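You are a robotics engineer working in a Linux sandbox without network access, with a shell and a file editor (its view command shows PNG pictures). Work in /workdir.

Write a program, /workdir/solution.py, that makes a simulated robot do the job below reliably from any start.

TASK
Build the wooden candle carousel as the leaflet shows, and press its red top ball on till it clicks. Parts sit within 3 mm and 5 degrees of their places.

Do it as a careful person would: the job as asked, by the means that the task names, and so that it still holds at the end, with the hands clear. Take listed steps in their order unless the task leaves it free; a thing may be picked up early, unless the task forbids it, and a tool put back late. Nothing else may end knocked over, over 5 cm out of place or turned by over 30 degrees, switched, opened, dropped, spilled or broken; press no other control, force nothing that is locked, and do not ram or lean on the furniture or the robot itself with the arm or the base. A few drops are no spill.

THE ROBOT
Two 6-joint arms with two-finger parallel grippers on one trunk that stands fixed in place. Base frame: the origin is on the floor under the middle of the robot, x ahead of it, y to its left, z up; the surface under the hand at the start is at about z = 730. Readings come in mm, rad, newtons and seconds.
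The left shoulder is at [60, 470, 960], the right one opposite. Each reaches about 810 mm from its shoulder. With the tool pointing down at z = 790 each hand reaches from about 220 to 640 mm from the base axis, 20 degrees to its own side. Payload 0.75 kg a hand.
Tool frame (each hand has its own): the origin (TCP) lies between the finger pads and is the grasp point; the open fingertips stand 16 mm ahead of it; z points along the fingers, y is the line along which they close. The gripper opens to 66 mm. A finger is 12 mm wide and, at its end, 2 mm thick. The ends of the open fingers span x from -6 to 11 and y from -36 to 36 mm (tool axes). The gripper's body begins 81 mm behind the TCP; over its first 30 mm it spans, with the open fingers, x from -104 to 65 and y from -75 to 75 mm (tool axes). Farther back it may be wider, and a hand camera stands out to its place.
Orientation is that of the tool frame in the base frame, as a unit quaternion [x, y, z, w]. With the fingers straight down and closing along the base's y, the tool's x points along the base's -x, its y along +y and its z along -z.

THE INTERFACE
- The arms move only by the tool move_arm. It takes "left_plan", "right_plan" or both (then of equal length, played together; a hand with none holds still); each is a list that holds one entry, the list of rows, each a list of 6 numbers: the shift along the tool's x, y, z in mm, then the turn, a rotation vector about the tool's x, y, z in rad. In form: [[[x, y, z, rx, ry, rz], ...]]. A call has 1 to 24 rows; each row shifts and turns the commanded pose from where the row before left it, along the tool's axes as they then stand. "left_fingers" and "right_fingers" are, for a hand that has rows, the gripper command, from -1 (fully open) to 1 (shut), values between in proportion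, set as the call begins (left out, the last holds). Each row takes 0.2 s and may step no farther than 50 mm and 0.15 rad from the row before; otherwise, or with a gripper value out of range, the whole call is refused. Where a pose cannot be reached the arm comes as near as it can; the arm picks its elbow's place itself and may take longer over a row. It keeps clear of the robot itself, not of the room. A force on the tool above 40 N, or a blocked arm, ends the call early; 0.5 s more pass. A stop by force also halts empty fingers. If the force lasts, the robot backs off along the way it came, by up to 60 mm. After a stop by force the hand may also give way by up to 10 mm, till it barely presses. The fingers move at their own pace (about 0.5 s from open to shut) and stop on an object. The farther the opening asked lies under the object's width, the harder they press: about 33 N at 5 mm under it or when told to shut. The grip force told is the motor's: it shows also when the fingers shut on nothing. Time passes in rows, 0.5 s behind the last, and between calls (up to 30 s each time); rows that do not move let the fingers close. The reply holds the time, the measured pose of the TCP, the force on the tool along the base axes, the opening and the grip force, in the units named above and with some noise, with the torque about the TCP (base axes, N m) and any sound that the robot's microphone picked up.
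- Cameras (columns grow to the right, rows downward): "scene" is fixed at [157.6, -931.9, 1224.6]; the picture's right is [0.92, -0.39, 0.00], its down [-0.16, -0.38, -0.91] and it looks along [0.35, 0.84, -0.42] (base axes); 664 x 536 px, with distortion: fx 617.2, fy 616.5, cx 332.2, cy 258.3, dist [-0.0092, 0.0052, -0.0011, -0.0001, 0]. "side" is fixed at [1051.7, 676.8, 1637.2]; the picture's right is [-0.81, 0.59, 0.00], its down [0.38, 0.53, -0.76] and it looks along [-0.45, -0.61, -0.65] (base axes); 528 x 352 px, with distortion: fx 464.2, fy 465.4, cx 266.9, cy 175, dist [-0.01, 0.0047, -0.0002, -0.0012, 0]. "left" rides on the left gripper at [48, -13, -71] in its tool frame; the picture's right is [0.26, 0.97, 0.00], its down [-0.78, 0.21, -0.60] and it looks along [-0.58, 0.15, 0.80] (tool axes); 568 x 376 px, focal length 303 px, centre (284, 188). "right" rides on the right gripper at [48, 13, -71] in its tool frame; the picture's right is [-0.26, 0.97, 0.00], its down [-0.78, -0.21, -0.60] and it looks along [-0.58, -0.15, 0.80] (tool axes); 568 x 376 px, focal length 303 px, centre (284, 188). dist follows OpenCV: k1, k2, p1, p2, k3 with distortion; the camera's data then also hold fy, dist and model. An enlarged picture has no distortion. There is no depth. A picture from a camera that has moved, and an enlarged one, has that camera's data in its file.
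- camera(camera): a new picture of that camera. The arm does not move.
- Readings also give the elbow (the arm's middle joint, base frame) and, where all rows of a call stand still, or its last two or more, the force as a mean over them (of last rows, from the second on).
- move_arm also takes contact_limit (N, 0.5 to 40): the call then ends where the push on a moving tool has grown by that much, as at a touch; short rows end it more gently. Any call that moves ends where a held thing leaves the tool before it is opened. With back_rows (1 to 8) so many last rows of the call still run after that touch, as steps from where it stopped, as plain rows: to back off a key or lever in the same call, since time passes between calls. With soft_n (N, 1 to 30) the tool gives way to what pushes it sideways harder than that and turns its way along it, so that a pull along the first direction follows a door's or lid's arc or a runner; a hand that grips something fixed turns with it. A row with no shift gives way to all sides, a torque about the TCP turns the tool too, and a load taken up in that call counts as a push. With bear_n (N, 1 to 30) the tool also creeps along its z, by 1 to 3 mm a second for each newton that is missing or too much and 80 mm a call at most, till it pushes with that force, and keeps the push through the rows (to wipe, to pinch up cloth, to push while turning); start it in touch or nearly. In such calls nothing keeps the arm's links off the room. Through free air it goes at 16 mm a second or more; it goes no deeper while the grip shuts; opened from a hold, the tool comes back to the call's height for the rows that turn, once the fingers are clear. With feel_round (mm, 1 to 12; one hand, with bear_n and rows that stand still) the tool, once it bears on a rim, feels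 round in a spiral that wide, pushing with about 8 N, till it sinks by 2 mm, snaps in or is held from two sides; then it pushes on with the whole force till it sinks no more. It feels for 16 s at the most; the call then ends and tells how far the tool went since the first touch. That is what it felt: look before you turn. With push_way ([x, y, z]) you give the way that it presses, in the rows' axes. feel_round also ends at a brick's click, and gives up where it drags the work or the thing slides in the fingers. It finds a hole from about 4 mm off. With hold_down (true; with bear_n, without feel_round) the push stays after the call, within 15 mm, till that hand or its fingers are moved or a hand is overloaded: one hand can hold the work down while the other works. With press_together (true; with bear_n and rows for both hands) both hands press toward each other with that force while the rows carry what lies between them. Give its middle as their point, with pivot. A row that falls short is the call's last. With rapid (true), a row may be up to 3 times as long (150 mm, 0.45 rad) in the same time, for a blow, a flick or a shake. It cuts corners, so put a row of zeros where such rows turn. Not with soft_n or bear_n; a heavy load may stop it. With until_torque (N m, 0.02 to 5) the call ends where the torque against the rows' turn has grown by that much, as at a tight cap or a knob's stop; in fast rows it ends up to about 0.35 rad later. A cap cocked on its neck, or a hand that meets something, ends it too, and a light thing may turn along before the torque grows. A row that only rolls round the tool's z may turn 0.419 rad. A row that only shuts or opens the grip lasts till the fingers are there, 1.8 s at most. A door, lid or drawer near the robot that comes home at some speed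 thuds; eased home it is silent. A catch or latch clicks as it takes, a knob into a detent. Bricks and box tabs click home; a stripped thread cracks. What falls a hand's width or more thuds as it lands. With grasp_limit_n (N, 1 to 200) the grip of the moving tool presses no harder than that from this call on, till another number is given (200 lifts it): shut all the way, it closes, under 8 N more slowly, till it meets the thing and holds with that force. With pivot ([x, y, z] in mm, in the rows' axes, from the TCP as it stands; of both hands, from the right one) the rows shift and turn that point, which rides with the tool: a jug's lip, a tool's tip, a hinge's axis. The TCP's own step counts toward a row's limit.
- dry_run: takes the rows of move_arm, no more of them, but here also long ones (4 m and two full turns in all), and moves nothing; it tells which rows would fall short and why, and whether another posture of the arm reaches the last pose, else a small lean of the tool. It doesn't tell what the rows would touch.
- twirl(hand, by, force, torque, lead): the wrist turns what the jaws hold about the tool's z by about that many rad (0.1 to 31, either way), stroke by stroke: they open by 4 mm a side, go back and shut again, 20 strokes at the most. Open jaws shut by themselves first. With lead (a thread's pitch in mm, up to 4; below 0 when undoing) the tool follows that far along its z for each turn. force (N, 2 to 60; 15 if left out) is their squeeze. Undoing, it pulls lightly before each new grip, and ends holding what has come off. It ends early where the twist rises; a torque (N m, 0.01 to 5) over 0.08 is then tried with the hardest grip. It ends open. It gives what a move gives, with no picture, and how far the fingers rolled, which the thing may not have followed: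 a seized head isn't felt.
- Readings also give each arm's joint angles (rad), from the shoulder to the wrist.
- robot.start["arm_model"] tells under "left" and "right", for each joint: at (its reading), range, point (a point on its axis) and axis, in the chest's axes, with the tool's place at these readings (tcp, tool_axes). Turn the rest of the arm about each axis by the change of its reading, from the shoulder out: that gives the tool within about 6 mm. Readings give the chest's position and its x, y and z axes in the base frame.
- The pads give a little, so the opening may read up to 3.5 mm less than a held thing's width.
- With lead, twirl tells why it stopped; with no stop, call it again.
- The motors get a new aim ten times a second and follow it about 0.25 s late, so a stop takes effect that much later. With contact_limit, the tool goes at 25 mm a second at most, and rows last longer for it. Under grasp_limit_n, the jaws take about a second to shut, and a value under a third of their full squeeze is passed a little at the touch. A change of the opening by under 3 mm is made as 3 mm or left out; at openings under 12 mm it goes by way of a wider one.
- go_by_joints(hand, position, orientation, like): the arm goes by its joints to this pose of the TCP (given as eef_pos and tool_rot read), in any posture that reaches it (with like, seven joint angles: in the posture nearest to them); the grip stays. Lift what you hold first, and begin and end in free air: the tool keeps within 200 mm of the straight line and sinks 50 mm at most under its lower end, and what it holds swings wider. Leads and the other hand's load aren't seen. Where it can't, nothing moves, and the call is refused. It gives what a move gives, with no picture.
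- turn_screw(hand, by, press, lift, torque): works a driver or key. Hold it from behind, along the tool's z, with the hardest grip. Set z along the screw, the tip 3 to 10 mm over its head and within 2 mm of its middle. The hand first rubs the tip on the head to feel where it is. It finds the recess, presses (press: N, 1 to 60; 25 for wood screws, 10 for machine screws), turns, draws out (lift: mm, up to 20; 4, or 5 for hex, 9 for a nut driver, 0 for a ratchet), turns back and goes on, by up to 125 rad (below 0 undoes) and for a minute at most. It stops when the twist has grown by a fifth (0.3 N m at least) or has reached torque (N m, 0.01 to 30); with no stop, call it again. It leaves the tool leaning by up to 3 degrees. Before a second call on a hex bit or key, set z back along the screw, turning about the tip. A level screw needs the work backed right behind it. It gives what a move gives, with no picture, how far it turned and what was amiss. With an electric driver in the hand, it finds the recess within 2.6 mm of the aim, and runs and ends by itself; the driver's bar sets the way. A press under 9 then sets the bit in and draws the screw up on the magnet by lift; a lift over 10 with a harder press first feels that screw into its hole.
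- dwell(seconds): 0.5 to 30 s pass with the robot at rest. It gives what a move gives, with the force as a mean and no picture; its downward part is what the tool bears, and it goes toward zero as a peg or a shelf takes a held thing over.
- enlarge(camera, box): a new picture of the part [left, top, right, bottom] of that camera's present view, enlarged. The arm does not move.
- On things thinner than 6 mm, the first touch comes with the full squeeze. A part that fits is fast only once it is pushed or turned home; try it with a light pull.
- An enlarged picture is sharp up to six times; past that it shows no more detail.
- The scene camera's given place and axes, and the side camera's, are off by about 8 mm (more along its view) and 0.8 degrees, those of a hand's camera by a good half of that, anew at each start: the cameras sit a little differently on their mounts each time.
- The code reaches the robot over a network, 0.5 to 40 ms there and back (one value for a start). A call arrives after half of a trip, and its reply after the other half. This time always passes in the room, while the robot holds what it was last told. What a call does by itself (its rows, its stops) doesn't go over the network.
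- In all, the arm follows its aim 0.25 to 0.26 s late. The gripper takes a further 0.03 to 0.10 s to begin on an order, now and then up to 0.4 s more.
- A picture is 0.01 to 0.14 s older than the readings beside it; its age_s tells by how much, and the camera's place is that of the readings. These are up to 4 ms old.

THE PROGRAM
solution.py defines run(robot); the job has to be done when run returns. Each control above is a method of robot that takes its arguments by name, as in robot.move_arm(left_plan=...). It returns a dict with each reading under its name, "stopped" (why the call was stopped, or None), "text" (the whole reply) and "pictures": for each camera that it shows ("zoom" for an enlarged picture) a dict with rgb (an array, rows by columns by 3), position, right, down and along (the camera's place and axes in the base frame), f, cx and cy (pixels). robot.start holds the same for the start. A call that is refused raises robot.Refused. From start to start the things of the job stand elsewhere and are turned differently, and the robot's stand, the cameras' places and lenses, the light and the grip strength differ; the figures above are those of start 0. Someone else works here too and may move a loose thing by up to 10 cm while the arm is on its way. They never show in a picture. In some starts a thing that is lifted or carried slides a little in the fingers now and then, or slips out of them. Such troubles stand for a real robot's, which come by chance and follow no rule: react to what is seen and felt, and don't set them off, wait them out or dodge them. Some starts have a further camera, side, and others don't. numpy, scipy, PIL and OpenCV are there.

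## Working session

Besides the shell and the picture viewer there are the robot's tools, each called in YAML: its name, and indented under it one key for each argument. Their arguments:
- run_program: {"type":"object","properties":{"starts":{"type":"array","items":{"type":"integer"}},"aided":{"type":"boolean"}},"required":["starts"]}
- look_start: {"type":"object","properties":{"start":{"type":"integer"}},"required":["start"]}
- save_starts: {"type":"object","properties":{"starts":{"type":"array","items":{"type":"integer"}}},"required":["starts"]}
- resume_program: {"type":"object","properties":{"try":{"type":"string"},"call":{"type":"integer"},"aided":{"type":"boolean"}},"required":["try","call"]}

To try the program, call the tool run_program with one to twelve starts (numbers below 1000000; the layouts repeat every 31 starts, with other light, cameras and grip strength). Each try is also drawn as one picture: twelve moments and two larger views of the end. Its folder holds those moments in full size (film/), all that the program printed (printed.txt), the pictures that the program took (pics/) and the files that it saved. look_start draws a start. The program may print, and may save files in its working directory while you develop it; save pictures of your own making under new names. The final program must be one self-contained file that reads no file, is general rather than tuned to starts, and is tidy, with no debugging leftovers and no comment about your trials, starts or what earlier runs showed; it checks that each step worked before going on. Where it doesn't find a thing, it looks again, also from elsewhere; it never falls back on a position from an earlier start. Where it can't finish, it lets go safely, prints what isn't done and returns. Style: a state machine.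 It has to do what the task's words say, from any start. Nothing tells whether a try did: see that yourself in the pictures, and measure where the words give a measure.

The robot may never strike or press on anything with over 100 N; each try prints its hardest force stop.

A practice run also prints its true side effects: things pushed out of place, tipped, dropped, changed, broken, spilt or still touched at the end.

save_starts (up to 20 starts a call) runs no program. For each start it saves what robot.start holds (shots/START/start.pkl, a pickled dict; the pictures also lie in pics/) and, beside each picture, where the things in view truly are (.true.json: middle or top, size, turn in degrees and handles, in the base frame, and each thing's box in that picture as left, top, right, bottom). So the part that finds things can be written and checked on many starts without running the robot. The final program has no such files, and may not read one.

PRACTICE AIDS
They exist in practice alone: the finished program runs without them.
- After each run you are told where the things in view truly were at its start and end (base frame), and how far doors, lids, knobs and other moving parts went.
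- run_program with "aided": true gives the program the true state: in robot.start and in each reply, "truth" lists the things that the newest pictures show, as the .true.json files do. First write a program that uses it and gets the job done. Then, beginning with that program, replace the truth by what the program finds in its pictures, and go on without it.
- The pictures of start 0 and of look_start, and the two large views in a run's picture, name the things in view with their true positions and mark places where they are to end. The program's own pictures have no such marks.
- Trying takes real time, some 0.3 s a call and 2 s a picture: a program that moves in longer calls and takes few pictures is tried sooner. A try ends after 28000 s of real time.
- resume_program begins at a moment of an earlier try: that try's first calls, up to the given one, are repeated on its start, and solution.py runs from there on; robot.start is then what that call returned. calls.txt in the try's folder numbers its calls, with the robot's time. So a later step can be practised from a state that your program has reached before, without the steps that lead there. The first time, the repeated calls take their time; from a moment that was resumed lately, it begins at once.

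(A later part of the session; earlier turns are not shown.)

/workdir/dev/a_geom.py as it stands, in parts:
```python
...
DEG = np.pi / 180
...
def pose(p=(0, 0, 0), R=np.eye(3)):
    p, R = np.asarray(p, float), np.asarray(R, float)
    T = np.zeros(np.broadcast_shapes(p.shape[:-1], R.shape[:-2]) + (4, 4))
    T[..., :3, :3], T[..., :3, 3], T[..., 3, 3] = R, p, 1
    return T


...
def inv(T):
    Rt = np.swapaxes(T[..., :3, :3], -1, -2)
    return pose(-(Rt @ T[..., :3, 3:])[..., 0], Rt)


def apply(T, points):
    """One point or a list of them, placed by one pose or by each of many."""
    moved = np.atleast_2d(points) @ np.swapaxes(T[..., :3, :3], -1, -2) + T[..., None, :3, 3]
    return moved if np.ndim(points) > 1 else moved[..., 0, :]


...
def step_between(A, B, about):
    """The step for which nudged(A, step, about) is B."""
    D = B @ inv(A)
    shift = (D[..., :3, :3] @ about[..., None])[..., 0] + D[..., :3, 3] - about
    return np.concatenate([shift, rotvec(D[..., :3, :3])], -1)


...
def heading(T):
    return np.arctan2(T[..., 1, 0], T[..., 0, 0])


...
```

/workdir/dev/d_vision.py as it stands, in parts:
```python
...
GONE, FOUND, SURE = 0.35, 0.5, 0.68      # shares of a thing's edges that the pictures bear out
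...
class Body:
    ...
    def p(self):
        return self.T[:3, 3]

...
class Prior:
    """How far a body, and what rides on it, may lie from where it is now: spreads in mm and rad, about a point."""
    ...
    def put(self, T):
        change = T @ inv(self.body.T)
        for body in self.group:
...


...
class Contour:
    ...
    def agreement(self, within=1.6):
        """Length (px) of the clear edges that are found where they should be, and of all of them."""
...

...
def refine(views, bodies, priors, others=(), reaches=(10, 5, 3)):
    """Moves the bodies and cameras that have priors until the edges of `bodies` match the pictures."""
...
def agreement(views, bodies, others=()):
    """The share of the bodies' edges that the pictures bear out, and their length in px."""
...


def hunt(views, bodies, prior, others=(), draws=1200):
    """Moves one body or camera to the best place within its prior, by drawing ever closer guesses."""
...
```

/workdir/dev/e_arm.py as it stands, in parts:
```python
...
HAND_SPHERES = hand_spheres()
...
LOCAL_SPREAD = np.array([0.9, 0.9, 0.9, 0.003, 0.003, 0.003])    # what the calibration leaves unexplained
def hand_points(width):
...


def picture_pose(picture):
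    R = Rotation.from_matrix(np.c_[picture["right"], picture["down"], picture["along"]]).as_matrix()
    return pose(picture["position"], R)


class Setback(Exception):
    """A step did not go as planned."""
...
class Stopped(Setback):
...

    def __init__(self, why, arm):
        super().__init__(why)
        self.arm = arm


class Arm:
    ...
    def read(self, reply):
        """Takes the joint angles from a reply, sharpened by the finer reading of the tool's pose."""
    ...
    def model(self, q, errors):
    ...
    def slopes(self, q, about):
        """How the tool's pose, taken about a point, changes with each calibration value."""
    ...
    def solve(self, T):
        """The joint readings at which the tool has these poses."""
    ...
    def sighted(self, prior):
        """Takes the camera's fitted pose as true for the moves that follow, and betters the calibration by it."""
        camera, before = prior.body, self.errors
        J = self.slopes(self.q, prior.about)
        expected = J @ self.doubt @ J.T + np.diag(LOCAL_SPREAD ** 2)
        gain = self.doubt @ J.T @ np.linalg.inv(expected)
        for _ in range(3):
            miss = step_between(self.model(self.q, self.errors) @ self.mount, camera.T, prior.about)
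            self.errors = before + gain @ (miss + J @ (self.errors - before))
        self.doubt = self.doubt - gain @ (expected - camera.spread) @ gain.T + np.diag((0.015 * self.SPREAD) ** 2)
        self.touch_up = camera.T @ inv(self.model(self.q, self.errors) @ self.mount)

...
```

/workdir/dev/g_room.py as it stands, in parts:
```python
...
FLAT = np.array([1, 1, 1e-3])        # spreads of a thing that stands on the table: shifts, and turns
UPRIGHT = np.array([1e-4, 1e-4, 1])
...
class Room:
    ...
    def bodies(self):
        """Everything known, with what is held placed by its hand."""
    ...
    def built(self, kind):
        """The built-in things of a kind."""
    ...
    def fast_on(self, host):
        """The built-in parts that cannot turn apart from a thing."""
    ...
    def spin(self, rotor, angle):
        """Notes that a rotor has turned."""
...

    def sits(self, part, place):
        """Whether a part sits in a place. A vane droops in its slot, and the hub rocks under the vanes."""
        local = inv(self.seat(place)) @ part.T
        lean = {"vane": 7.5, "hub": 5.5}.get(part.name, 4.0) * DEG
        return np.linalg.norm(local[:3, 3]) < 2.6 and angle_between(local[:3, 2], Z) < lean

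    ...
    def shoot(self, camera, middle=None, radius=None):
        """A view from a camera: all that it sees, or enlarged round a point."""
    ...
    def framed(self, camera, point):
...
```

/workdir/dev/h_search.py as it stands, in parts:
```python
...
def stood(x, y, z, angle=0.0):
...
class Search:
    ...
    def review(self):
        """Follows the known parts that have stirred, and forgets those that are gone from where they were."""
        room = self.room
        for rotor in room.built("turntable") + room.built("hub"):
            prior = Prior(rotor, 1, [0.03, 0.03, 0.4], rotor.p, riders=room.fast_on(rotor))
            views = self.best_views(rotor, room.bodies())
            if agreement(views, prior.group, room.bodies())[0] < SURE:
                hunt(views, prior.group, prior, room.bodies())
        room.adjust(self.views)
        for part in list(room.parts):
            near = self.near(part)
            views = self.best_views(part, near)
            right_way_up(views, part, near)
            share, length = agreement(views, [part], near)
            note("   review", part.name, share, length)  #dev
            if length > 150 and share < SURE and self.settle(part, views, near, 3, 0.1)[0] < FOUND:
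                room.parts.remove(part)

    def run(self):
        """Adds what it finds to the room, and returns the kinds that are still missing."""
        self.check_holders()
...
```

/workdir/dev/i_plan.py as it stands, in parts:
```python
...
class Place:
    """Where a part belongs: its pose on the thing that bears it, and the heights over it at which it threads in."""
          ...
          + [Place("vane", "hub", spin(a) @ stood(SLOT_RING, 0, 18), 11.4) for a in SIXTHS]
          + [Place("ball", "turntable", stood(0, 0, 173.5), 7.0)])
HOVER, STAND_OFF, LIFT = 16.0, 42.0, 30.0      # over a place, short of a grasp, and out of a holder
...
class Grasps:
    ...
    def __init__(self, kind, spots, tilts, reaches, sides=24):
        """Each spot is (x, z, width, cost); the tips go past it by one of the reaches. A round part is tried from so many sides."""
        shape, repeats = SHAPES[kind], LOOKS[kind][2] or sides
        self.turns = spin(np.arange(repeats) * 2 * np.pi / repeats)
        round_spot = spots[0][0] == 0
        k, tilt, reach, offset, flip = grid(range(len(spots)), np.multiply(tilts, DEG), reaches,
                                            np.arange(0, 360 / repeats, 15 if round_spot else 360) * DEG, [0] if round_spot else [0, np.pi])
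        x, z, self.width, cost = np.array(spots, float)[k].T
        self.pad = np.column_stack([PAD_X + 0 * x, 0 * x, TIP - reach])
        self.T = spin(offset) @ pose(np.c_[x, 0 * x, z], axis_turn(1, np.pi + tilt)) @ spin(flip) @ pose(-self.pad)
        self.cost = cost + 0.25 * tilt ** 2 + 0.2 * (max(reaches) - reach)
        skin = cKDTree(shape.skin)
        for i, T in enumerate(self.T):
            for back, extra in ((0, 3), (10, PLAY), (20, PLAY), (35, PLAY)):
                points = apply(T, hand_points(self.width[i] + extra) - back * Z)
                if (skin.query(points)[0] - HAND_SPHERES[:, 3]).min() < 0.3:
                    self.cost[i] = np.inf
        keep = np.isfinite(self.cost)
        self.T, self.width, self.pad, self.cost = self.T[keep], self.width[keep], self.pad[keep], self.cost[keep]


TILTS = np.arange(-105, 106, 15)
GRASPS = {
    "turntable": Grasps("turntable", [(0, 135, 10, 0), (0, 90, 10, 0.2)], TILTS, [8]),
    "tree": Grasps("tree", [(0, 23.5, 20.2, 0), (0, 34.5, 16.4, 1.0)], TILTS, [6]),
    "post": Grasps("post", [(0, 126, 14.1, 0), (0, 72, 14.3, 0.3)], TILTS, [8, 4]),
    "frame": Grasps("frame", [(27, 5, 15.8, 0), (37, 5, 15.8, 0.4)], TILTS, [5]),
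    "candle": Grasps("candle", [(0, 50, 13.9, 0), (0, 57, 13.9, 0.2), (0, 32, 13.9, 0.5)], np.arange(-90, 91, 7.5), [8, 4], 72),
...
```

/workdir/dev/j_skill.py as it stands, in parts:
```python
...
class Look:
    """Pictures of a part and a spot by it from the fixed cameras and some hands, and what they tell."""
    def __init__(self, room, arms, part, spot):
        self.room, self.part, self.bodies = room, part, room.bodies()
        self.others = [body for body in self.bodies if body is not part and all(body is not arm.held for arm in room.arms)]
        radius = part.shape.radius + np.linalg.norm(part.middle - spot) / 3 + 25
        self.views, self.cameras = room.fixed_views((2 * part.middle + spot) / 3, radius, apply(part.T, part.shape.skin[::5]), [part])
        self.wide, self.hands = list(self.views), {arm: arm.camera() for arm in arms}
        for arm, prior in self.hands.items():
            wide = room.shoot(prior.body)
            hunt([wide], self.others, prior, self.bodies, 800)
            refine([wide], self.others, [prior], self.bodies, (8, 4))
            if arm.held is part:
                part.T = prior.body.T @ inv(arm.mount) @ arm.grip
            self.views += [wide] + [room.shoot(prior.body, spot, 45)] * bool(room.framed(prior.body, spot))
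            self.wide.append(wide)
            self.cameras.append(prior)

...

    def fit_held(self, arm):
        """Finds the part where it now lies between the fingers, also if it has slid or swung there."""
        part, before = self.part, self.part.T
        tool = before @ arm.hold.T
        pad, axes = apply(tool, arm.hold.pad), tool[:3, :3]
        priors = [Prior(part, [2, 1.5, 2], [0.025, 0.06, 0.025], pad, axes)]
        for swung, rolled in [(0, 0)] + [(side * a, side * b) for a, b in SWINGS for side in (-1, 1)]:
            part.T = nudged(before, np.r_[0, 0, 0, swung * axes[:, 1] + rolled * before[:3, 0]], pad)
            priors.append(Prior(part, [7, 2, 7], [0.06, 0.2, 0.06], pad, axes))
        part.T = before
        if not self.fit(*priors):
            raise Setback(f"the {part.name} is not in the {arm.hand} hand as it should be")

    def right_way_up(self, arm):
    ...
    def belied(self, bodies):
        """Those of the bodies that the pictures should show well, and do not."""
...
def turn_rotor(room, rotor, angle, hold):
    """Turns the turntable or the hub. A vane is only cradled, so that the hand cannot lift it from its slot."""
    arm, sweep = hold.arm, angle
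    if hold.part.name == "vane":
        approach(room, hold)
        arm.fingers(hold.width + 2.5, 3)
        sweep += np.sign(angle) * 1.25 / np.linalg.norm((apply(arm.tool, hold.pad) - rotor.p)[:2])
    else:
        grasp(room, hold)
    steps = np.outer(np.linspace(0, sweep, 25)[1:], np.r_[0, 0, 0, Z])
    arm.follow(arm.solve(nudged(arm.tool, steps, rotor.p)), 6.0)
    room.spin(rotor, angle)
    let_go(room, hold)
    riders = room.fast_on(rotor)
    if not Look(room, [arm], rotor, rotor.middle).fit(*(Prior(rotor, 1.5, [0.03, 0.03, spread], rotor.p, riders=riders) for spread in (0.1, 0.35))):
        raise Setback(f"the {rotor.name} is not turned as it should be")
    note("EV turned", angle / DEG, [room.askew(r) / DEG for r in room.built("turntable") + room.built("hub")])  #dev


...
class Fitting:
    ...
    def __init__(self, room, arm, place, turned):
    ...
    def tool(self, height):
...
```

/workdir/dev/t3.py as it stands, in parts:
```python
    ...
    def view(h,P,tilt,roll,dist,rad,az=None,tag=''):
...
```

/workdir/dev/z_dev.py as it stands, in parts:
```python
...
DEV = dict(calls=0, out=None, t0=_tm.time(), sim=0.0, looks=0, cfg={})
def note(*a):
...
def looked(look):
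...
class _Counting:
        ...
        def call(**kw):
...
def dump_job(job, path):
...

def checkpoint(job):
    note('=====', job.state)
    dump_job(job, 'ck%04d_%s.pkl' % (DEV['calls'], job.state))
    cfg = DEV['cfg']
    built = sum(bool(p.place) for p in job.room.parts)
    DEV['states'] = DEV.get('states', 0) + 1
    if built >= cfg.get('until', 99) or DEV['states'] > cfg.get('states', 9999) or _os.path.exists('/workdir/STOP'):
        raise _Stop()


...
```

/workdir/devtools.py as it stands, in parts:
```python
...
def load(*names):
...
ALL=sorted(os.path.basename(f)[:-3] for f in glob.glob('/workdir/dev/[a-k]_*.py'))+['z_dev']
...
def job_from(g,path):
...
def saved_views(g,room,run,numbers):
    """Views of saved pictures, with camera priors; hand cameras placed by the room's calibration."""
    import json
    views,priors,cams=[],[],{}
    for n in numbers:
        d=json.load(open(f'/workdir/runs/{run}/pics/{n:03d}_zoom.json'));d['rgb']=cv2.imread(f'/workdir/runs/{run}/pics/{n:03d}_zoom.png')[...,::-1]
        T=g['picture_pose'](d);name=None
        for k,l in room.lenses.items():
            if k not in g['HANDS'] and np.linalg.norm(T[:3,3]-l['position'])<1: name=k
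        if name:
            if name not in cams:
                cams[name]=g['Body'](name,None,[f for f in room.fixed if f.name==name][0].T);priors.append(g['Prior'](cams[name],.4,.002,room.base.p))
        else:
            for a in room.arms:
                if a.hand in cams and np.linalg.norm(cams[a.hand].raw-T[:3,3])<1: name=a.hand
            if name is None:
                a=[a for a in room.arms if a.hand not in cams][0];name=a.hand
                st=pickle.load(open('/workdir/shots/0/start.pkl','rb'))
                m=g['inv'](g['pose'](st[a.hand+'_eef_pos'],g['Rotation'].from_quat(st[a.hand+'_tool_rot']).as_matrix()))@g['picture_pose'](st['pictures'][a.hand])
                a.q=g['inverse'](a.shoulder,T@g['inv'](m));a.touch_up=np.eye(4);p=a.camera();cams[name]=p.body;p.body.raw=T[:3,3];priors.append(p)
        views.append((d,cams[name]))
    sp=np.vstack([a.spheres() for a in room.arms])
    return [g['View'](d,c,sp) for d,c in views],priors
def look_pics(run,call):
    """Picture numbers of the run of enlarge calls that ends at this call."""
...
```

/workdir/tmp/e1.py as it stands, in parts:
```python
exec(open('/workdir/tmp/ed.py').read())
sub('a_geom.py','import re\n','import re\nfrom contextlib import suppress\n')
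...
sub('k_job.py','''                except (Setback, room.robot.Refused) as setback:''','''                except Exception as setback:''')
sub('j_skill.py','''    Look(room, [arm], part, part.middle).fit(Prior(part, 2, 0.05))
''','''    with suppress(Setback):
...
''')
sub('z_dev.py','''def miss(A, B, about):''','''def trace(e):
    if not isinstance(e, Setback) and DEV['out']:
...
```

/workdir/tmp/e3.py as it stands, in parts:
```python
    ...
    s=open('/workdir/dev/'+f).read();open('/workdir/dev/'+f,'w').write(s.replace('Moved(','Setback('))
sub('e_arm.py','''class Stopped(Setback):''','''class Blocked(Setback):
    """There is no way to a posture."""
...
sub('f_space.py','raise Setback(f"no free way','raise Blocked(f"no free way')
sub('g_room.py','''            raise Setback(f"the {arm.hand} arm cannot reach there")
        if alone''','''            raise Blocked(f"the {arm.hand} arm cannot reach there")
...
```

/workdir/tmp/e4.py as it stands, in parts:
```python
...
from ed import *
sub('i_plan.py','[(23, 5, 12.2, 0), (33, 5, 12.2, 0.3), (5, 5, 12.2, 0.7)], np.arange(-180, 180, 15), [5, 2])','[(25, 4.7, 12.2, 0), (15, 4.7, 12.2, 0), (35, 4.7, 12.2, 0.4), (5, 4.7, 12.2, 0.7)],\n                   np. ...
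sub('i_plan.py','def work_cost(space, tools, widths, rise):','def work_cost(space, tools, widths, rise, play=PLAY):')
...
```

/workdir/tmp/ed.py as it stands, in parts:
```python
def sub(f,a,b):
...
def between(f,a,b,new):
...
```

```bash
cd /workdir && V="review" W=170 ./lg 032_start2 1029 22; echo ...; V="review\|look" W=120 ./lg 032_start2 1675 120
```

```text
1029 look candle 0.93 le0.97/140 le1.00/403 ri0.92/100 ri0.81/249 low 0.86/229 tree sd [0.19 0.38 0.43]
1029 built [0.5 0.1 -0.1 0.1 0.0 -0.8] True
1029 ===== choose
1029 plan hub 1.8 right 0 0.0
1029 ===== fetch
1036 look hub 0.95 sc0.98/1435 si0.90/448 ri0.95/892 ri0.94/1684 low 0.62/1299 rack tray sd [0.1 0.25 0.16]
1038 at grasp [-0.7 0.2 0.8 -0.2 0.2 -0.2]
1039 width 52.9 of 54.0
1043 raised? 0.65 0.87 [-0.2  0.1 -0.6]
1043 look hub 0.91 sc0.90/1458 ri0.92/1126 ri0.90/1600 low 0.14/140 ball sd [0.11 0.24 0.16]
1044 ===== carry
1044 carry 0.42 0.42 None
1044 ===== fit
1045 said right ['stopped in row 7 (right hand): the held thing left the tool; the commanded pose is now the measured one']
1045 SETBACK the right arm stopped: stopped in row 7 (right hand): the held thing left the tool; the commanded pose is now the measured one
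1045 ===== recover
1047 ===== search
1085 missing []
1085 ===== choose
1085 plan hub 1.43 right 0 0.0
1085 ===== fetch
1090 look hub 0.93 sc0.86/1513 si0.94/284 ri0.96/936 ri0.98/1698 low 0.77/302 vane sd [0.1 0.13 0.09]
...
1675 EV turned -17.16 [np.float64(-1.140880521566846) np.float64(0.07036687012731938)]
1675 ===== choose
1675 plan ball 3.51 left -60 0.0
1675 ===== fetch
1681 at grasp [0.5 -0.7 -0.3 0.2 0.2 -0.0]
1682 width 20.2 of 21.8
1686 ===== carry
1686 carry 1.75 1.75 None
1686 ===== fit
1694   seen [-1.2 1.7 -0.0 0.4 0.5 -0.1] 2.12 23.59 host tilt 0.26
1695   step 15.59 1.28 17.77
1696   step 10.0 0.23 11.01
1700   seen [-3.2 3.7 0.1 -0.9 -0.3 -0.1] 4.89 10.76 host tilt 1.18
1701   step 10.76 1.06 10.87
1702   step 10.87 0.42 10.88
1706   seen [-1.1 2.4 0.1 0.0 0.6 0.0] 2.68 11.88 host tilt 1.91
1707   step 11.0 1.1 11.95
1708   step 11.0 0.41 15.33
1712   seen [0.2 -1.0 -0.0 0.5 0.5 -0.5] 1.03 15.26 host tilt 1.62
1713   step 10.0 0.53 8.74
1717   seen [-0.2 -0.0 0.0 -0.4 0.1 -0.2] 0.2 8.94 host tilt 1.6
1718   step 3.5 0.71 8.86
1719   step 3.5 0.83 8.89
1720   step 3.5 1.66 9.23
1724   seen [0.8 -1.3 -0.0 -0.9 -0.2 -0.2] 1.53 8.87 host tilt 1.59
1725   step 9.0 0.76 13.9
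1726   step 11.0 0.95 17.27
1727   step 11.0 1.7 18.73
1728   step 11.0 1.1 11.78
1729   step 3.5 1.51 8.78
1733   seen [0.2 -1.9 -0.0 -0.2 -0.5 0.6] 1.92 9.31 host tilt 1.62
1734   step 9.31 0.85 9.16
1735   step 9.16 0.7 9.11
1736   step 3.5 1.07 8.9
1737   step 3.5 1.17 8.88
1738   step 3.5 1.16 8.88
1742   seen [-0.3 0.2 0.0 -0.4 -0.2 0.1] 0.36 8.89 host tilt 2.02
1743   step 3.5 1.46 9.22
1747   seen [8.6 -6.2 0.2 -0.4 -0.6 0.4] 10.63 8.66 host tilt 1.27
1748   step 9.0 1.12 9.04
1749   step 9.04 0.82 8.98
1750   step 9.0 0.49 8.81
1754   seen [0.1 0.4 0.0 -0.3 -0.2 -0.2] 0.44 8.96 host tilt 1.3
1755   step 3.5 0.83 8.65
1756   step 3.5 1.29 8.48
1757   step 3.5 1.43 8.48
1761   seen [2.9 -1.5 0.1 -0.9 -0.3 -0.1] 3.29 8.66 host tilt 1.58
1762   step 9.0 1.76 9.49
1763   step 9.49 1.38 9.38
1764   step 9.38 0.85 9.72
1765   step 9.72 0.83 9.63
1769   seen [0.4 0.3 0.0 -0.2 -0.6 0.3] 0.5 9.25 host tilt 1.72
1770   step 3.5 0.54 8.9
1771   step 3.5 0.63 8.88
1772   step 3.5 1.13 8.67
1776   seen [0.4 -0.1 0.0 -0.0 -0.8 0.2] 0.38 8.85 host tilt 1.59
1777   step 3.5 0.86 8.83
1778   step 3.5 0.96 8.85
1779   step 3.5 1.33 8.78
1783   seen [0.4 -0.2 0.0 0.2 -0.8 0.3] 0.4 8.79 host tilt 1.44
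1784   step 3.5 0.66 8.97
1785   step 3.5 0.61 8.9
1786   step 3.5 0.61 8.9
1790   seen [-0.0 -0.7 -0.0 -0.5 -0.3 0.5] 0.73 8.81 host tilt 1.34
1791   step 9.0 1.15 8.81
1792   step 9.0 0.98 8.84
1793   step 9.0 0.93 8.84
1794   step 9.0 0.93 8.84
1795   step 3.5 1.94 8.6
1799   seen [-0.1 -2.6 0.0 -0.7 -1.0 5.5] 2.61 8.61 host tilt 1.2
1800   step 9.0 0.32 9.02
1800 SETBACK the ball does not go in
1800 ===== recover
1807 ===== carry
1807 carry 2.2 2.2 None
1807 ===== fit
1815   seen [-5.1 4.8 0.0 2.2 1.4 0.2] 6.95 23.58 host tilt 0.38
1816   step 15.58 1.37 13.53
1817   step 10.0 0.64 8.87
1822   seen [0.4 -0.4 -0.0 0.7 -0.2 0.5] 0.57 10.24 host tilt 0.26
1823   step 3.5 0.52 0.55
1827   seen [0.3 -0.5 -0.0 -0.7 0.2 0.8] 0.56 0.38 host tilt 0.26
1834 built [0.3 -1.3 -0.6 1.4 -1.2 -2.7] True
1834 ===== choose
1834 ===== press
1834 press plan 2.69
1846 press 3 [0.0 -0.5 1.0 -0.5 -0.3 -0.0]
1847 said right ['heard: snap']
1848 press 7 [-1.4 -1.1 -0.2 -2.1 -1.5 1.0]
1849 ===== choose
1849 ===== inspect
1865 ===== choose
1865 ===== finish
1867 end base [496.8 -168.5 730.0] tilt 0.0 head -0.0
1867 end turntable [0.1 -0.2 18.0] tilt 0.1 head 57.8
1867 end post [-29.1 50.5 18.6] tilt 0.0 head 165.0
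1867 end post [-29.4 -50.3 18.5] tilt 0.0 head -30.4
1867 end post [57.9 -0.0 18.5] tilt 0.1 head -14.8
1867 end frame [-0.1 -0.4 153.0] tilt 0.0 head -0.1
1867 end vane [16.0 -8.6 191.3] tilt 4.2 head -29.3
1867 end vane [0.5 -17.9 191.2] tilt 3.9 head -89.4
1867 end vane [-15.5 9.0 191.1] tilt 3.8 head 150.7
1867 end vane [-0.5 18.1 191.2] tilt 3.9 head 90.3
1867 end vane [-15.4 -8.9 191.0] tilt 3.9 head -149.3
1867 end vane [15.2 9.1 191.1] tilt 3.9 head 30.6
1867 end tree [12.6 -23.5 35.6] tilt 0.2 head 103.8
1867 end tree [13.6 22.2 35.8] tilt 0.2 head -60.9
1867 end candle [37.9 -65.3 15.6] tilt 0.1 head -30.8
1867 end candle [-75.7 0.2 15.2] tilt 0.4 head -175.0
1867 end candle [37.8 65.1 15.8] tilt 0.5 head -30.4
1867 end tree [-26.1 0.4 35.8] tilt 0.3 head -91.9
1867 end hub [-0.0 0.0 172.0] tilt 0.2 head -149.5
1867 end ball [0.1 -0.6 190.3] tilt 0.9 head -65.2
```

```bash
cd /workdir && ./py mont.py tmp/m.jpg 1 0.85 runs/032_start2/look1700.jpg runs/032_start2/look1717.jpg; grep "look ball" runs/032_start2/log.txt | cut -c1-150 | head -12
```

```text
[1679 2166s 4259r] look ball 0.79 sc0.66/619 le0.97/240 le0.88/421 low 0.76/1953 rack tray sd [0.12, 0.26, 0.25]
[1685 2173s 4267r] look ball 0.85 le0.88/283 le0.82/356 low 0.77/802 rack tray sd [0.23, 0.27, 0.81]
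[1694 2190s 4295r] look ball 0.91 le0.87/284 le0.91/347 ri0.91/92 ri0.95/213 low 0.84/286 vane sd [0.42, 0.43, 0.25]
[1700 2195s 4305r] look ball 0.82 le0.84/287 le0.82/341 ri0.88/132 ri0.76/269 low 0.68/481 vane sd [0.4, 0.43, 0.29]
[1706 2199s 4314r] look ball 0.84 le0.81/283 le0.79/344 ri0.83/140 ri0.92/292 low 0.74/428 vane sd [0.39, 0.4, 0.29]
[1712 2203s 4323r] look ball 0.86 le0.84/276 le0.86/335 ri0.86/140 ri0.88/286 low 0.79/384 vane sd [0.39, 0.39, 0.28]
[1717 2207s 4333r] look ball 0.81 le0.80/284 le0.81/341 ri0.76/136 ri0.85/275 low 0.66/497 vane sd [0.4, 0.4, 0.29]
[1724 2211s 4349r] look ball 0.83 le0.84/276 le0.81/339 ri0.85/136 ri0.82/255 low 0.67/502 vane sd [0.39, 0.4, 0.29]
[1733 2218s 4370r] look ball 0.81 le0.83/280 le0.76/325 ri0.84/124 ri0.82/294 low 0.67/437 vane sd [0.39, 0.4, 0.29]
[1742 2225s 4390r] look ball 0.83 le0.86/284 le0.81/339 ri0.84/128 ri0.80/258 low 0.70/501 vane sd [0.39, 0.4, 0.29]
[1747 2228s 4403r] look ball 0.82 le0.86/284 le0.78/336 ri0.76/132 ri0.85/245 low 0.71/502 vane sd [0.39, 0.41, 0.29]
[1754 2232s 4422r] look ball 0.75 le0.73/238 le0.71/273 ri0.77/140 ri0.80/280 low 0.67/161 hub sd [0.4, 0.44, 0.31]
```

View /workdir/tmp/m.jpg

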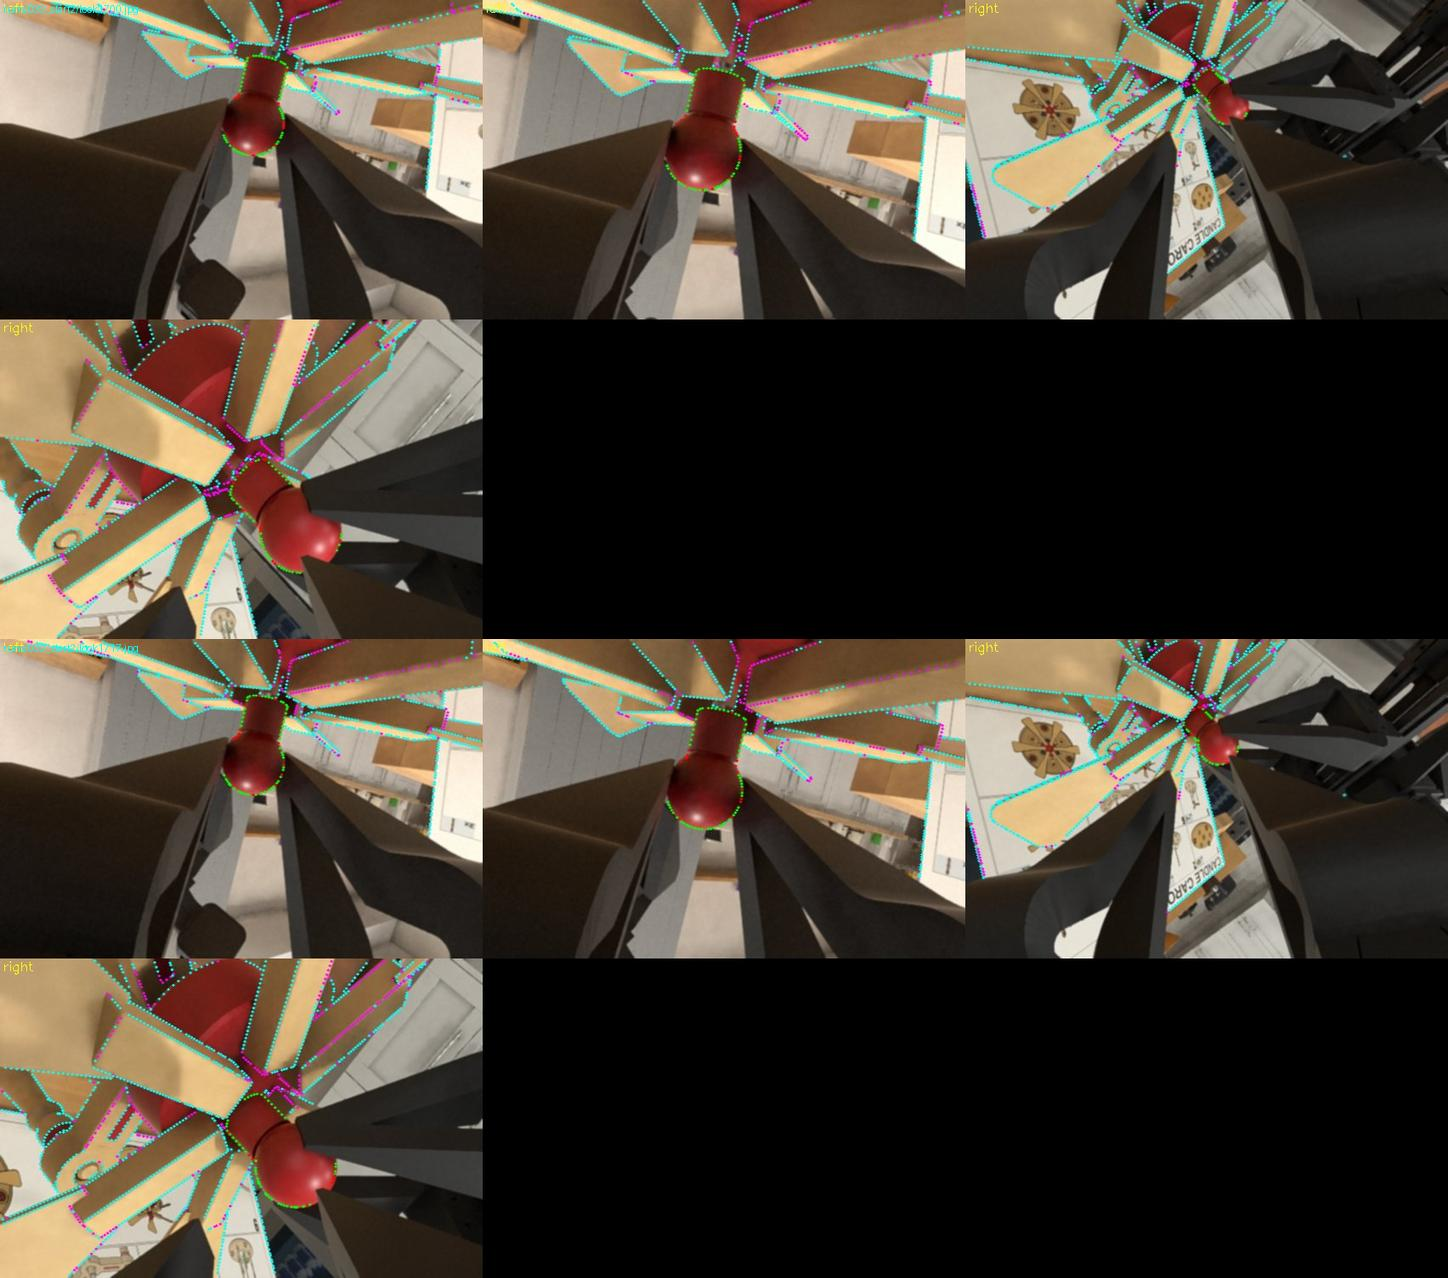

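```bash
cd /workdir && cat > tmp/v2.py <<'EOF'
from devtools import *
import re
g=load(*ALL)
g['Stopped'].__init__=lambda s,why,arm=None: Exception.__init__(s,why)
for f in sorted(glob.glob('runs/032_start5/ck1[12]*'))[8:]:
    if 'choose' not in f and 'search' not in f: continue
    job=job_from(g,f);room=job.room
    print(f[-20:],'base',room.base.p.round(1),round(g['heading'](room.base.T)/g['DEG'],1),'tray',room.furniture['rack tray'].p.round(0),round(g['heading'](room.furniture['rack tray'].T)/g['DEG'],1))
    for b in room.parts:
        if b.name in('turntable','tree','hub'):
            print('   ',b.name,bool(b.place),g['apply'](g['inv'](room.base.T),b.p).round(1),'tilt %.1f'%(g['angle_between'](b.up,g['Z'])/g['DEG']),'head %.0f'%(g['heading'](b.T)/g['DEG']))
EOF
./py tmp/v2.py; grep review runs/032_start5/log.txt | awk '{printf "%s %s %s %s; ", $1,$5,$6,int($7)} NR%6==0{print ""}' | tail -22 | head -13
```

```text
t5/ck1170_choose.pkl base [481.2 -14.  730. ] -2.3 tray [460. 238. 730.] -2.8
    tree True [-25.6  -0.4  36.2] tilt 0.4 head -33
    hub True [ -0.3  -0.7 172.3] tilt 3.2 head 29
    turntable True [ 0.3  0.  18.1] tilt 0.1 head -60
    tree True [12.5 23.  36.1] tilt 0.4 head -134
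    tree True [ 14.  -21.6  35.9] tilt 0.6 head -1
t5/ck1203_search.pkl base [480.3 -12.9 730. ] -2.0 tray [460. 238. 730.] -2.8
    tree True [-28.5  -4.   30.4] tilt 12.6 head -30
    hub True [  0.3  -3.4 170.9] tilt 2.3 head 24
    turntable True [ 0.4 -1.4 18.1] tilt 12.4 head -58
    tree True [ 7.6 20.7 39.7] tilt 12.7 head -131
    tree True [ 11.4 -23.8  36.9] tilt 12.8 head 1
t5/ck1242_choose.pkl base [474.9 -42.2 730. ] -1.7 tray [458. 238. 730.] -3.1
    tree False [-25.8  -1.   35.5] tilt 0.5 head -32
    hub False [ -0.2  -0.9 172.4] tilt 2.8 head 30
    turntable False [ 1.3 -1.4 17.8] tilt 5.8 head 58
    tree False [12.6 22.9 35.8] tilt 0.9 head -127
    tree False [ 13.7 -22.1  35.5] tilt 0.7 head -2
t5/ck1243_search.pkl base [474.9 -42.2 730. ] -1.7 tray [458. 238. 730.] -3.1
    tree False [-25.8  -1.   35.5] tilt 0.5 head -32
    hub False [ -0.2  -0.9 172.4] tilt 2.8 head 30
    turntable False [ 1.3 -1.4 17.8] tilt 5.8 head 58
    tree False [12.6 22.9 35.8] tilt 0.9 head -127
    tree False [ 13.7 -22.1  35.5] tilt 0.7 head -2
t5/ck1281_choose.pkl base [474.9 -42.2 730. ] -1.7 tray [458. 238. 730.] -3.1
    tree False [-25.5  -0.9  35.8] tilt 0.3 head -32
    hub True [  0.   -0.7 172.4] tilt 2.9 head 30
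    turntable True [ 0.3 -0.2 18. ] tilt 0.1 head 70
    tree False [12.5 22.9 35.7] tilt 0.8 head -127
    tree False [ 13.7 -21.9  35.6] tilt 0.6 head -2
[57 post 0.85 2850; [57 post 0.85 2808; [57 post 0.82 2179; [57 frame 0.9 4247; [57 vane 0.75 1601; [57 vane 0.87 1710; 
[57 vane 0.87 1721; [57 vane 0.86 1509; [57 vane 0.81 1706; [57 tree 0.78 907; [57 hub 0.87 2196; [57 candle 0.99 372; 
[57 candle 0.98 536; [57 candle 0.92 516; [57 ball 0.81 624; [1103 post 0.8 1836; [1103 post 0.8 1632; [1103 post 0.83 1808; 
[1103 frame 0.85 3110; [1103 vane 0.87 1422; [1103 vane 0.88 1461; [1103 vane 0.86 2273; [1103 vane 0.9 2226; [1103 vane 0.89 1483; 
[1103 tree 0.8 815; [1103 hub 0.9 2340; [1103 candle 0.96 604; [1103 candle 0.87 472; [1103 candle 0.9 484; [1103 ball 0.92 564; 
[1103 turntable 0.85 1317; [1103 vane 0.61 1613; [1103 tree 0.79 806; [1103 tree 0.77 760; [1155 post 0.89 1396; [1155 post 0.84 1420; 
[1155 post 0.86 1484; [1155 frame 0.84 1648; [1155 vane 0.45 703; [1155 vane 0.89 1089; [1155 vane 0.87 1055; [1155 vane 0.19 988; 
[1155 tree 0.81 454; [1155 hub 0.86 705; [1155 candle 0.91 440; [1155 candle 0.92 336; [1155 candle 0.93 336; [1155 ball 0.0 400; 
[1155 turntable 0.87 1352; [1155 vane 0.75 751; [1155 tree 0.83 682; [1155 tree 0.82 571; [1242 post 0.83 2044; [1242 post 0.83 1796; 
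[1242 post 0.82 2056; [1242 frame 0.83 2547; [1242 vane 0.88 1562; [1242 vane 0.85 1299; [1242 tree 0.25 571; [1242 hub 0.8 1092; 
[1242 candle 0.93 708; [1242 candle 0.93 480; [1242 candle 0.89 600; [1242 turntable 0.52 1474; [1242 vane 0.74 760; [1242 tree 0.21 925; 
[1242 tree 0.27 627; [1242 vane 0.22 855; [1242 vane 0.25 1358; [1242 ball 0.0 636; [1281 post 0.82 1668; [1281 post 0.84 1992; 
[1281 post 0.82 1688; [1281 frame 0.84 3039; [1281 vane 0.86 1303; [1281 vane 0.91 2110; [1281 tree 0.77 805; [1281 hub 0.88 1536; 
```

```bash
cd /workdir && sed -n 60,100p devtools.py; ls -la runs/032_start2 | head -8; ls runs/032_start2/pics | wc -l; sed -n 625,632p runs/032_start2/calls.txt | cut -c1-150; du -sh runs; df -h /workdir | tail -1
```

```text
                m=g['inv'](g['pose'](st[a.hand+'_eef_pos'],g['Rotation'].from_quat(st[a.hand+'_tool_rot']).as_matrix()))@g['picture_pose'](st['pictures'][a.hand])
                a.q=g['inverse'](a.shoulder,T@g['inv'](m));a.touch_up=np.eye(4);p=a.camera();cams[name]=p.body;p.body.raw=T[:3,3];priors.append(p)
        views.append((d,cams[name]))
    sp=np.vstack([a.spheres() for a in room.arms])
    return [g['View'](d,c,sp) for d,c in views],priors
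def look_pics(run,call):
    """Picture numbers of the run of enlarge calls that ends at this call."""
    calls=[int(l.split()[0]) for l in open(f'/workdir/runs/{run}/calls.txt') if 'enlarge' in l]
    pics=sorted(int(os.path.basename(f).split('_')[0]) for f in glob.glob(f'/workdir/runs/{run}/pics/*_zoom.png'))
    m=dict(zip(calls[::-1],pics[::-1]));out=[]
    while call in m: out.insert(0,m[call]);call-=1
    return out
total 45760
drwxr-xr-x  4 agent agent   16384 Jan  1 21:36 .
drwxr-xr-x 62 agent agent    4096 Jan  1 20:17 ..
-rw-r--r--  1 agent agent   39758 Jan  1  1970 calls.txt
-rw-r--r--  1 agent agent   15414 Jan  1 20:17 ck0000_survey.pkl
-rw-r--r--  1 agent agent   22798 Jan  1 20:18 ck0021_search.pkl
-rw-r--r--  1 agent agent   44777 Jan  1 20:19 ck0059_choose.pkl
-rw-r--r--  1 agent agent   45421 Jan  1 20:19 ck0059_fetch.pkl
2210
625 711.7 s move_arm
626 711.8 s enlarge
627 711.8 s enlarge
628 712.0 s enlarge
629 712.0 s enlarge
630 712.4 s enlarge
631 716.1 s move_arm
632 717.4 s move_arm
4.7G	runs
/dev/vda        252G  6.2G   76G   8% /
```

```bash
cd /workdir && cat > tmp/e2.py <<'EOF'
exec(open('/workdir/tmp/ed.py').read())
# --- Stopped picklable (dev) and grasp filter
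sub('e_arm.py','def __init__(self, why, arm):','def __init__(self, why, arm=None):')
sub('i_plan.py','''                    self.cost[i] = np.inf
        keep''','''                    self.cost[i] = np.inf
            local = apply(inv(T), shape.skin)          # what stands out beside the gripped faces must not come between the fingers
            wider = local[abs(local[:, 1]) > self.width[i] / 2 + 0.35]
            if (cdist(wider, hand_points(self.width[i])) - HAND_SPHERES[:, 3]).min(initial=np.inf) < 1.2:
                self.cost[i] = np.inf
        keep''')
sub('i_plan.py','Place("ball", "turntable", stood(0, 0, 173.5), 7.0)','Place("ball", "hub", stood(0, 0, 19.4), 7.3)')
# --- rotors keep to their seats
sub('g_room.py','''    def sits(self, part, place):''','''    def seated(self, part):
        """The pose of a built-in part if it sat true in its place, turned as it is."""
        seat = self.seat(part.place)
        return seat @ spin(heading(inv(seat) @ part.T))

    def leeway(self, rotor, rocking, turning, without=None):
        """How far a rotor may have stirred on its seat, with what sits fast on it. The frame holds the turntable upright."""
        steadied = rotor.name == "turntable" and self.built("frame")
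        rocking = 0.003 if steadied else rocking
        prior = Prior(rotor, 0.5 + 10 * rocking, [rocking, rocking, turning], rotor.p, riders=[p for p in self.fast_on(rotor) if p is not without])
        prior.T = self.seated(rotor) if steadied else pose(self.seat(rotor.place)[:3, 3], rotor.T[:3, :3])
        return prior

    def sits(self, part, place):''')
sub('h_search.py','''            prior = Prior(rotor, 1, [0.03, 0.03, 0.4], rotor.p, riders=room.fast_on(rotor))
''','''            prior = room.leeway(rotor, 0.03, 0.4)
''')
sub('h_search.py','''            right_way_up(views, part, near)
            share, length = agreement(views, [part], near)
''','''            right_way_up(views, part, near)
            if part.place and not room.sits(part, part.place):
                fits = [(agreement(views, [part], near)[0] - 0.05, part.T)]
                part.T = room.seated(part)
                refine(views, [part], [Prior(part, 0.5, 0.03, part.p)], near, (4, 3))
                part.T = max(fits + [(agreement(views, [part], near)[0], part.T)], key=first)[1]
            share, length = agreement(views, [part], near)
''')
between('j_skill.py','        for arm, prior in self.hands.items():\n            wide = room.shoot','    def fit_held(self, arm):','''        for arm in sorted(arms, key=lambda arm: arm.held is not part):
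            prior = self.hands[arm]
            wide = room.shoot(prior.body)
            locate(wide, self.others + [part] * (arm.held is not part), prior, self.bodies)
            if arm.held is part:
                part.T = prior.body.T @ inv(arm.mount) @ arm.grip
            self.views += [wide] + [room.shoot(prior.body, spot, 45)] * bool(room.framed(prior.body, spot))
            self.wide.append(wide)
            self.cameras.append(prior)

    def fit(self, *priors):
        """Fits the part within the first of its priors that serves, and all else with it; tells whether it is there."""
        room, part, best = self.room, self.part, (-1, None, None)
        rotors = [rotor for rotor in room.built("turntable") + room.built("hub") if rotor is not part]
        for rotor in rotors:
            rocked, before = room.leeway(rotor, 0.06, 0.15, part), rotor.T
            share, length = agreement(self.views, rocked.group, self.bodies)
            if share < 0.8:
                hunt(self.wide, rocked.group, rocked, self.bodies, 1600)
                refine(self.views, rocked.group, [rocked], self.bodies, (10, 5))
                if (agreement(self.views, rocked.group, self.bodies)[0] - share) * length < 40:
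                    rocked.put(before)
        for prior in priors:
            hunt(self.wide, prior.group, prior, self.bodies, 1600)
            refine(self.views, prior.group, [prior], self.bodies, (10, 5))
            best = max(best, (agreement(self.views, prior.group, self.bodies)[0], part.T, prior), key=first)
            if best[0] > SURE:
                break
        prior = best[2]
        prior.put(best[1])
        work = [Prior(room.base, FLAT, 0.015 * UPRIGHT, riders=[rider for rider in room.fast_on(room.base) if rider is not part])]
        work += [room.leeway(rotor, 0.01, 0.06, part) for rotor in rotors]
        refine(self.views, self.others + [part], self.cameras + work + [prior], self.bodies, (8, 4, 3))
        looked(self)  #dev
        if agreement(self.views, [part], self.bodies)[0] < FOUND:
            return False
        if self.belied([room.base]):
            raise Setback("the base is no longer where it was")
        for arm, camera in self.hands.items():
            own = [view for view in self.wide if view.camera is camera.body]
            if agreement(own, self.others + [part], self.bodies)[0] > FOUND:
                arm.sighted(camera)
            if arm.held is part:
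                arm.hold.T = inv(part.T) @ arm.tool
        return True

''')
sub('j_skill.py','''*(Prior(rotor, 1.5, [0.03, 0.03, spread], rotor.p, riders=riders) for spread in (0.1, 0.35))):''','''room.leeway(rotor, 0.03, 0.1), room.leeway(rotor, 0.03, 0.35)):''')
sub('j_skill.py','''    riders = room.fast_on(rotor)
''','')
open('/workdir/dev/d_vision.py','a').write('''

def locate(view, marks, prior, others):
    """Fits a camera to the things that it should see. It searches, and ever wider, as long as they do not bear the fit out."""
    fits, usual = [], prior.root
    for scale in (0, 1, 4):
        prior.root = usual * max(scale, 1)
        if scale:
            hunt([view], marks, prior, others, 800 * scale)
        refine([view], marks, [prior], others, (8, 4))
        share, length = agreement([view], marks, others)
        surprise = np.sum(np.linalg.solve(usual, step_between(prior.T, prior.body.T, prior.about)) ** 2)
        fits.append(((share - GONE) * length - 25 * np.sqrt(surprise), prior.body.T, usual * max(np.sqrt(surprise) / 3, 1)))
        note("    locate", view.camera.name, scale, share, length, np.sqrt(surprise)) if scale or share < 0.72 else 0  #dev
        if share > 0.72:
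            break
    _, prior.body.T, prior.root = max(fits, key=first)
''')
sub('e_arm.py','''        J = self.slopes(self.q, prior.about)
        expected = J @ self.doubt @ J.T + np.diag(LOCAL_SPREAD ** 2)
''','''        J = self.slopes(self.q, prior.about)
        miss = step_between(self.model(self.q, self.errors) @ self.mount, camera.T, prior.about)
        surprise = miss @ np.linalg.solve(J @ self.doubt @ J.T + np.diag(LOCAL_SPREAD ** 2), miss)
        self.doubt = self.doubt * np.clip(surprise / 25, 1, 4)
        expected = J @ self.doubt @ J.T + np.diag(LOCAL_SPREAD ** 2)
''')
sub('j_skill.py','''        self.room, self.part, self.bodies = room, part, room.bodies()
''','''        self.room, self.part, self.bodies = room, part, room.bodies()
        before_look(room, arms, part, spot)  #dev
''')
sub('z_dev.py','''def checkpoint(job):
''','''def before_look(room, arms, part, spot):
    if DEV['out'] and DEV.get('job'):
        DEV['job'].look_args = arms, part, spot
        dump_job(DEV['job'], 'lk%04d.pkl' % DEV['calls'])


def checkpoint(job):
    DEV['job'] = job
''')
EOF
./py tmp/e2.py && cat >> devtools.py <<'EOF'
def serve(g,room,run,call,set_q=False):
    """Makes the room's enlarge calls return the saved pictures of the look that ends at this call."""
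    import json
    pics=[]
    for n in look_pics(run,call):
        d=json.load(open(f'/workdir/runs/{run}/pics/{n:03d}_zoom.json'));d['rgb']=cv2.imread(f'/workdir/runs/{run}/pics/{n:03d}_zoom.png')[...,::-1]
        pics.append(d)
    names=[];hands=[]
    st=pickle.load(open('/workdir/shots/0/start.pkl','rb'))
    mounts={a.hand:g['inv'](g['pose'](st[a.hand+'_eef_pos'],g['Rotation'].from_quat(st[a.hand+'_tool_rot']).as_matrix()))@g['picture_pose'](st['pictures'][a.hand]) for a in room.arms}
    for d in pics:
        T=g['picture_pose'](d)
        name=[k for k,l in room.lenses.items() if k not in g['HANDS'] and np.linalg.norm(T[:3,3]-l['position'])<1]
        if not name:
            if set_q:
                if not hands or np.linalg.norm(hands[-1]-T[:3,3])>1:
                    hands.append(T[:3,3]);a=[a for a in room.arms if a.hand==set_q[len(hands)-1]][0]
                    a.q=g['inverse'](a.shoulder,T@g['inv'](mounts[a.hand]));a.touch_up=np.eye(4)
                name=[set_q[len(hands)-1]]
            else: name=[min(room.arms,key=lambda a:np.linalg.norm((g['forward'](a.shoulder,a.q)@mounts[a.hand])[:3,3]-T[:3,3])).hand]
        names.append(name[0])
    def enlarge(camera,box):
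        if camera not in names: return {'pictures':{'zoom':dict(pics[0],rgb=pics[0]['rgb']*0)}}
        k=names.index(camera)
        if names.count(camera)>1: names[k]=None
        return {'pictures':{'zoom':pics[k]}}
    room.robot.enlarge=enlarge
def verbose(g):
    class O:
        def write(s,t): sys.stdout.write(t)
        def flush(s): pass
    g['DEV']['out']=O();os.chdir('/workdir/tmp')
EOF
cat > tmp/v3.py <<'EOF'
from devtools import *
g=load(*ALL);globals().update({k:v for k,v in g.items() if k[0]!='_' and k not in('load','sheet','draw')})
print({k:len(v.T) for k,v in GRASPS.items()})
gv=GRASPS['vane'];print(sorted(set((round(apply(T,p)[0]),int(round(np.arctan2(T[0,2],-T[2,2])/DEG))) for T,p in zip(gv.T,gv.pad))))
job=job_from(g,'runs/032_start2/ck0622_hand_over.pkl');room=job.room;L,R=room.arms
verbose(g)
hold,posture,onward=job.plan;part=hold.part
L.width=onward.opened
serve(g,room,'032_start2',630,['left','right']);room.bodies()
c0=L.tool.copy();print('prior sd',np.sqrt(np.diag(L.camera().root@L.camera().root.T)))
look=Look(room,[L,R],part,apply(onward.tool,onward.pad));look.fit_held(R)
print('left moved',miss(L.tool,c0,c0[:3,3]))
EOF
./py tmp/v3.py; git -C /workdir status 2>/dev/null | head -1
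```

```text
{'turntable': 224, 'tree': 29, 'post': 60, 'frame': 22, 'candle': 150, 'hub': 192, 'vane': 215, 'ball': 56}
[(5, -165), (5, -150), (5, -135), (5, -120), (5, -60), (5, -45), (5, -30), (5, -15), (5, 0), (5, 15), (5, 30), (5, 45), (5, 60), (5, 75), (5, 90), (5, 105), (5, 120), (5, 135), (5, 150), (5, 165), (5, 180), (15, -165), (15, -150), (15, -135), (15, -120), (15, -60), (15, -45), (15, -30), (15, -15), (15, 0), (15, 15), (15, 30), (15, 45), (15, 60), (15, 75), (15, 90), (15, 105), (15, 120), (15, 135), (15, 150), (15, 165), (15, 180), (25, -165), (25, -15), (25, 0), (25, 15), (25, 30), (25, 45), (25, 60), (25, 75), (25, 90), (25, 105), (25, 120), (25, 135), (25, 150), (25, 165), (25, 180)]
prior sd [1.18 1.12 1.06 0.   0.   0.  ]
[0 0s 1r]     locate left 0 0.28 765.95 1.01
[0 0s 1r]     locate left 1 0.28 769.94 1.13
[0 0s 1r]     locate left 4 0.87 889.17 9.51
[0 0s 2r] look candle 0.96 sc0.99/577 ri1.00/112 ri0.85/180 le0.91/381 le0.98/522 low 0.68/1555 stand tray sd [0.27, 0.32, 0.26]
left moved [-1.7, 4.4, -7.9, 0.8, 0.7, -0.1]
```

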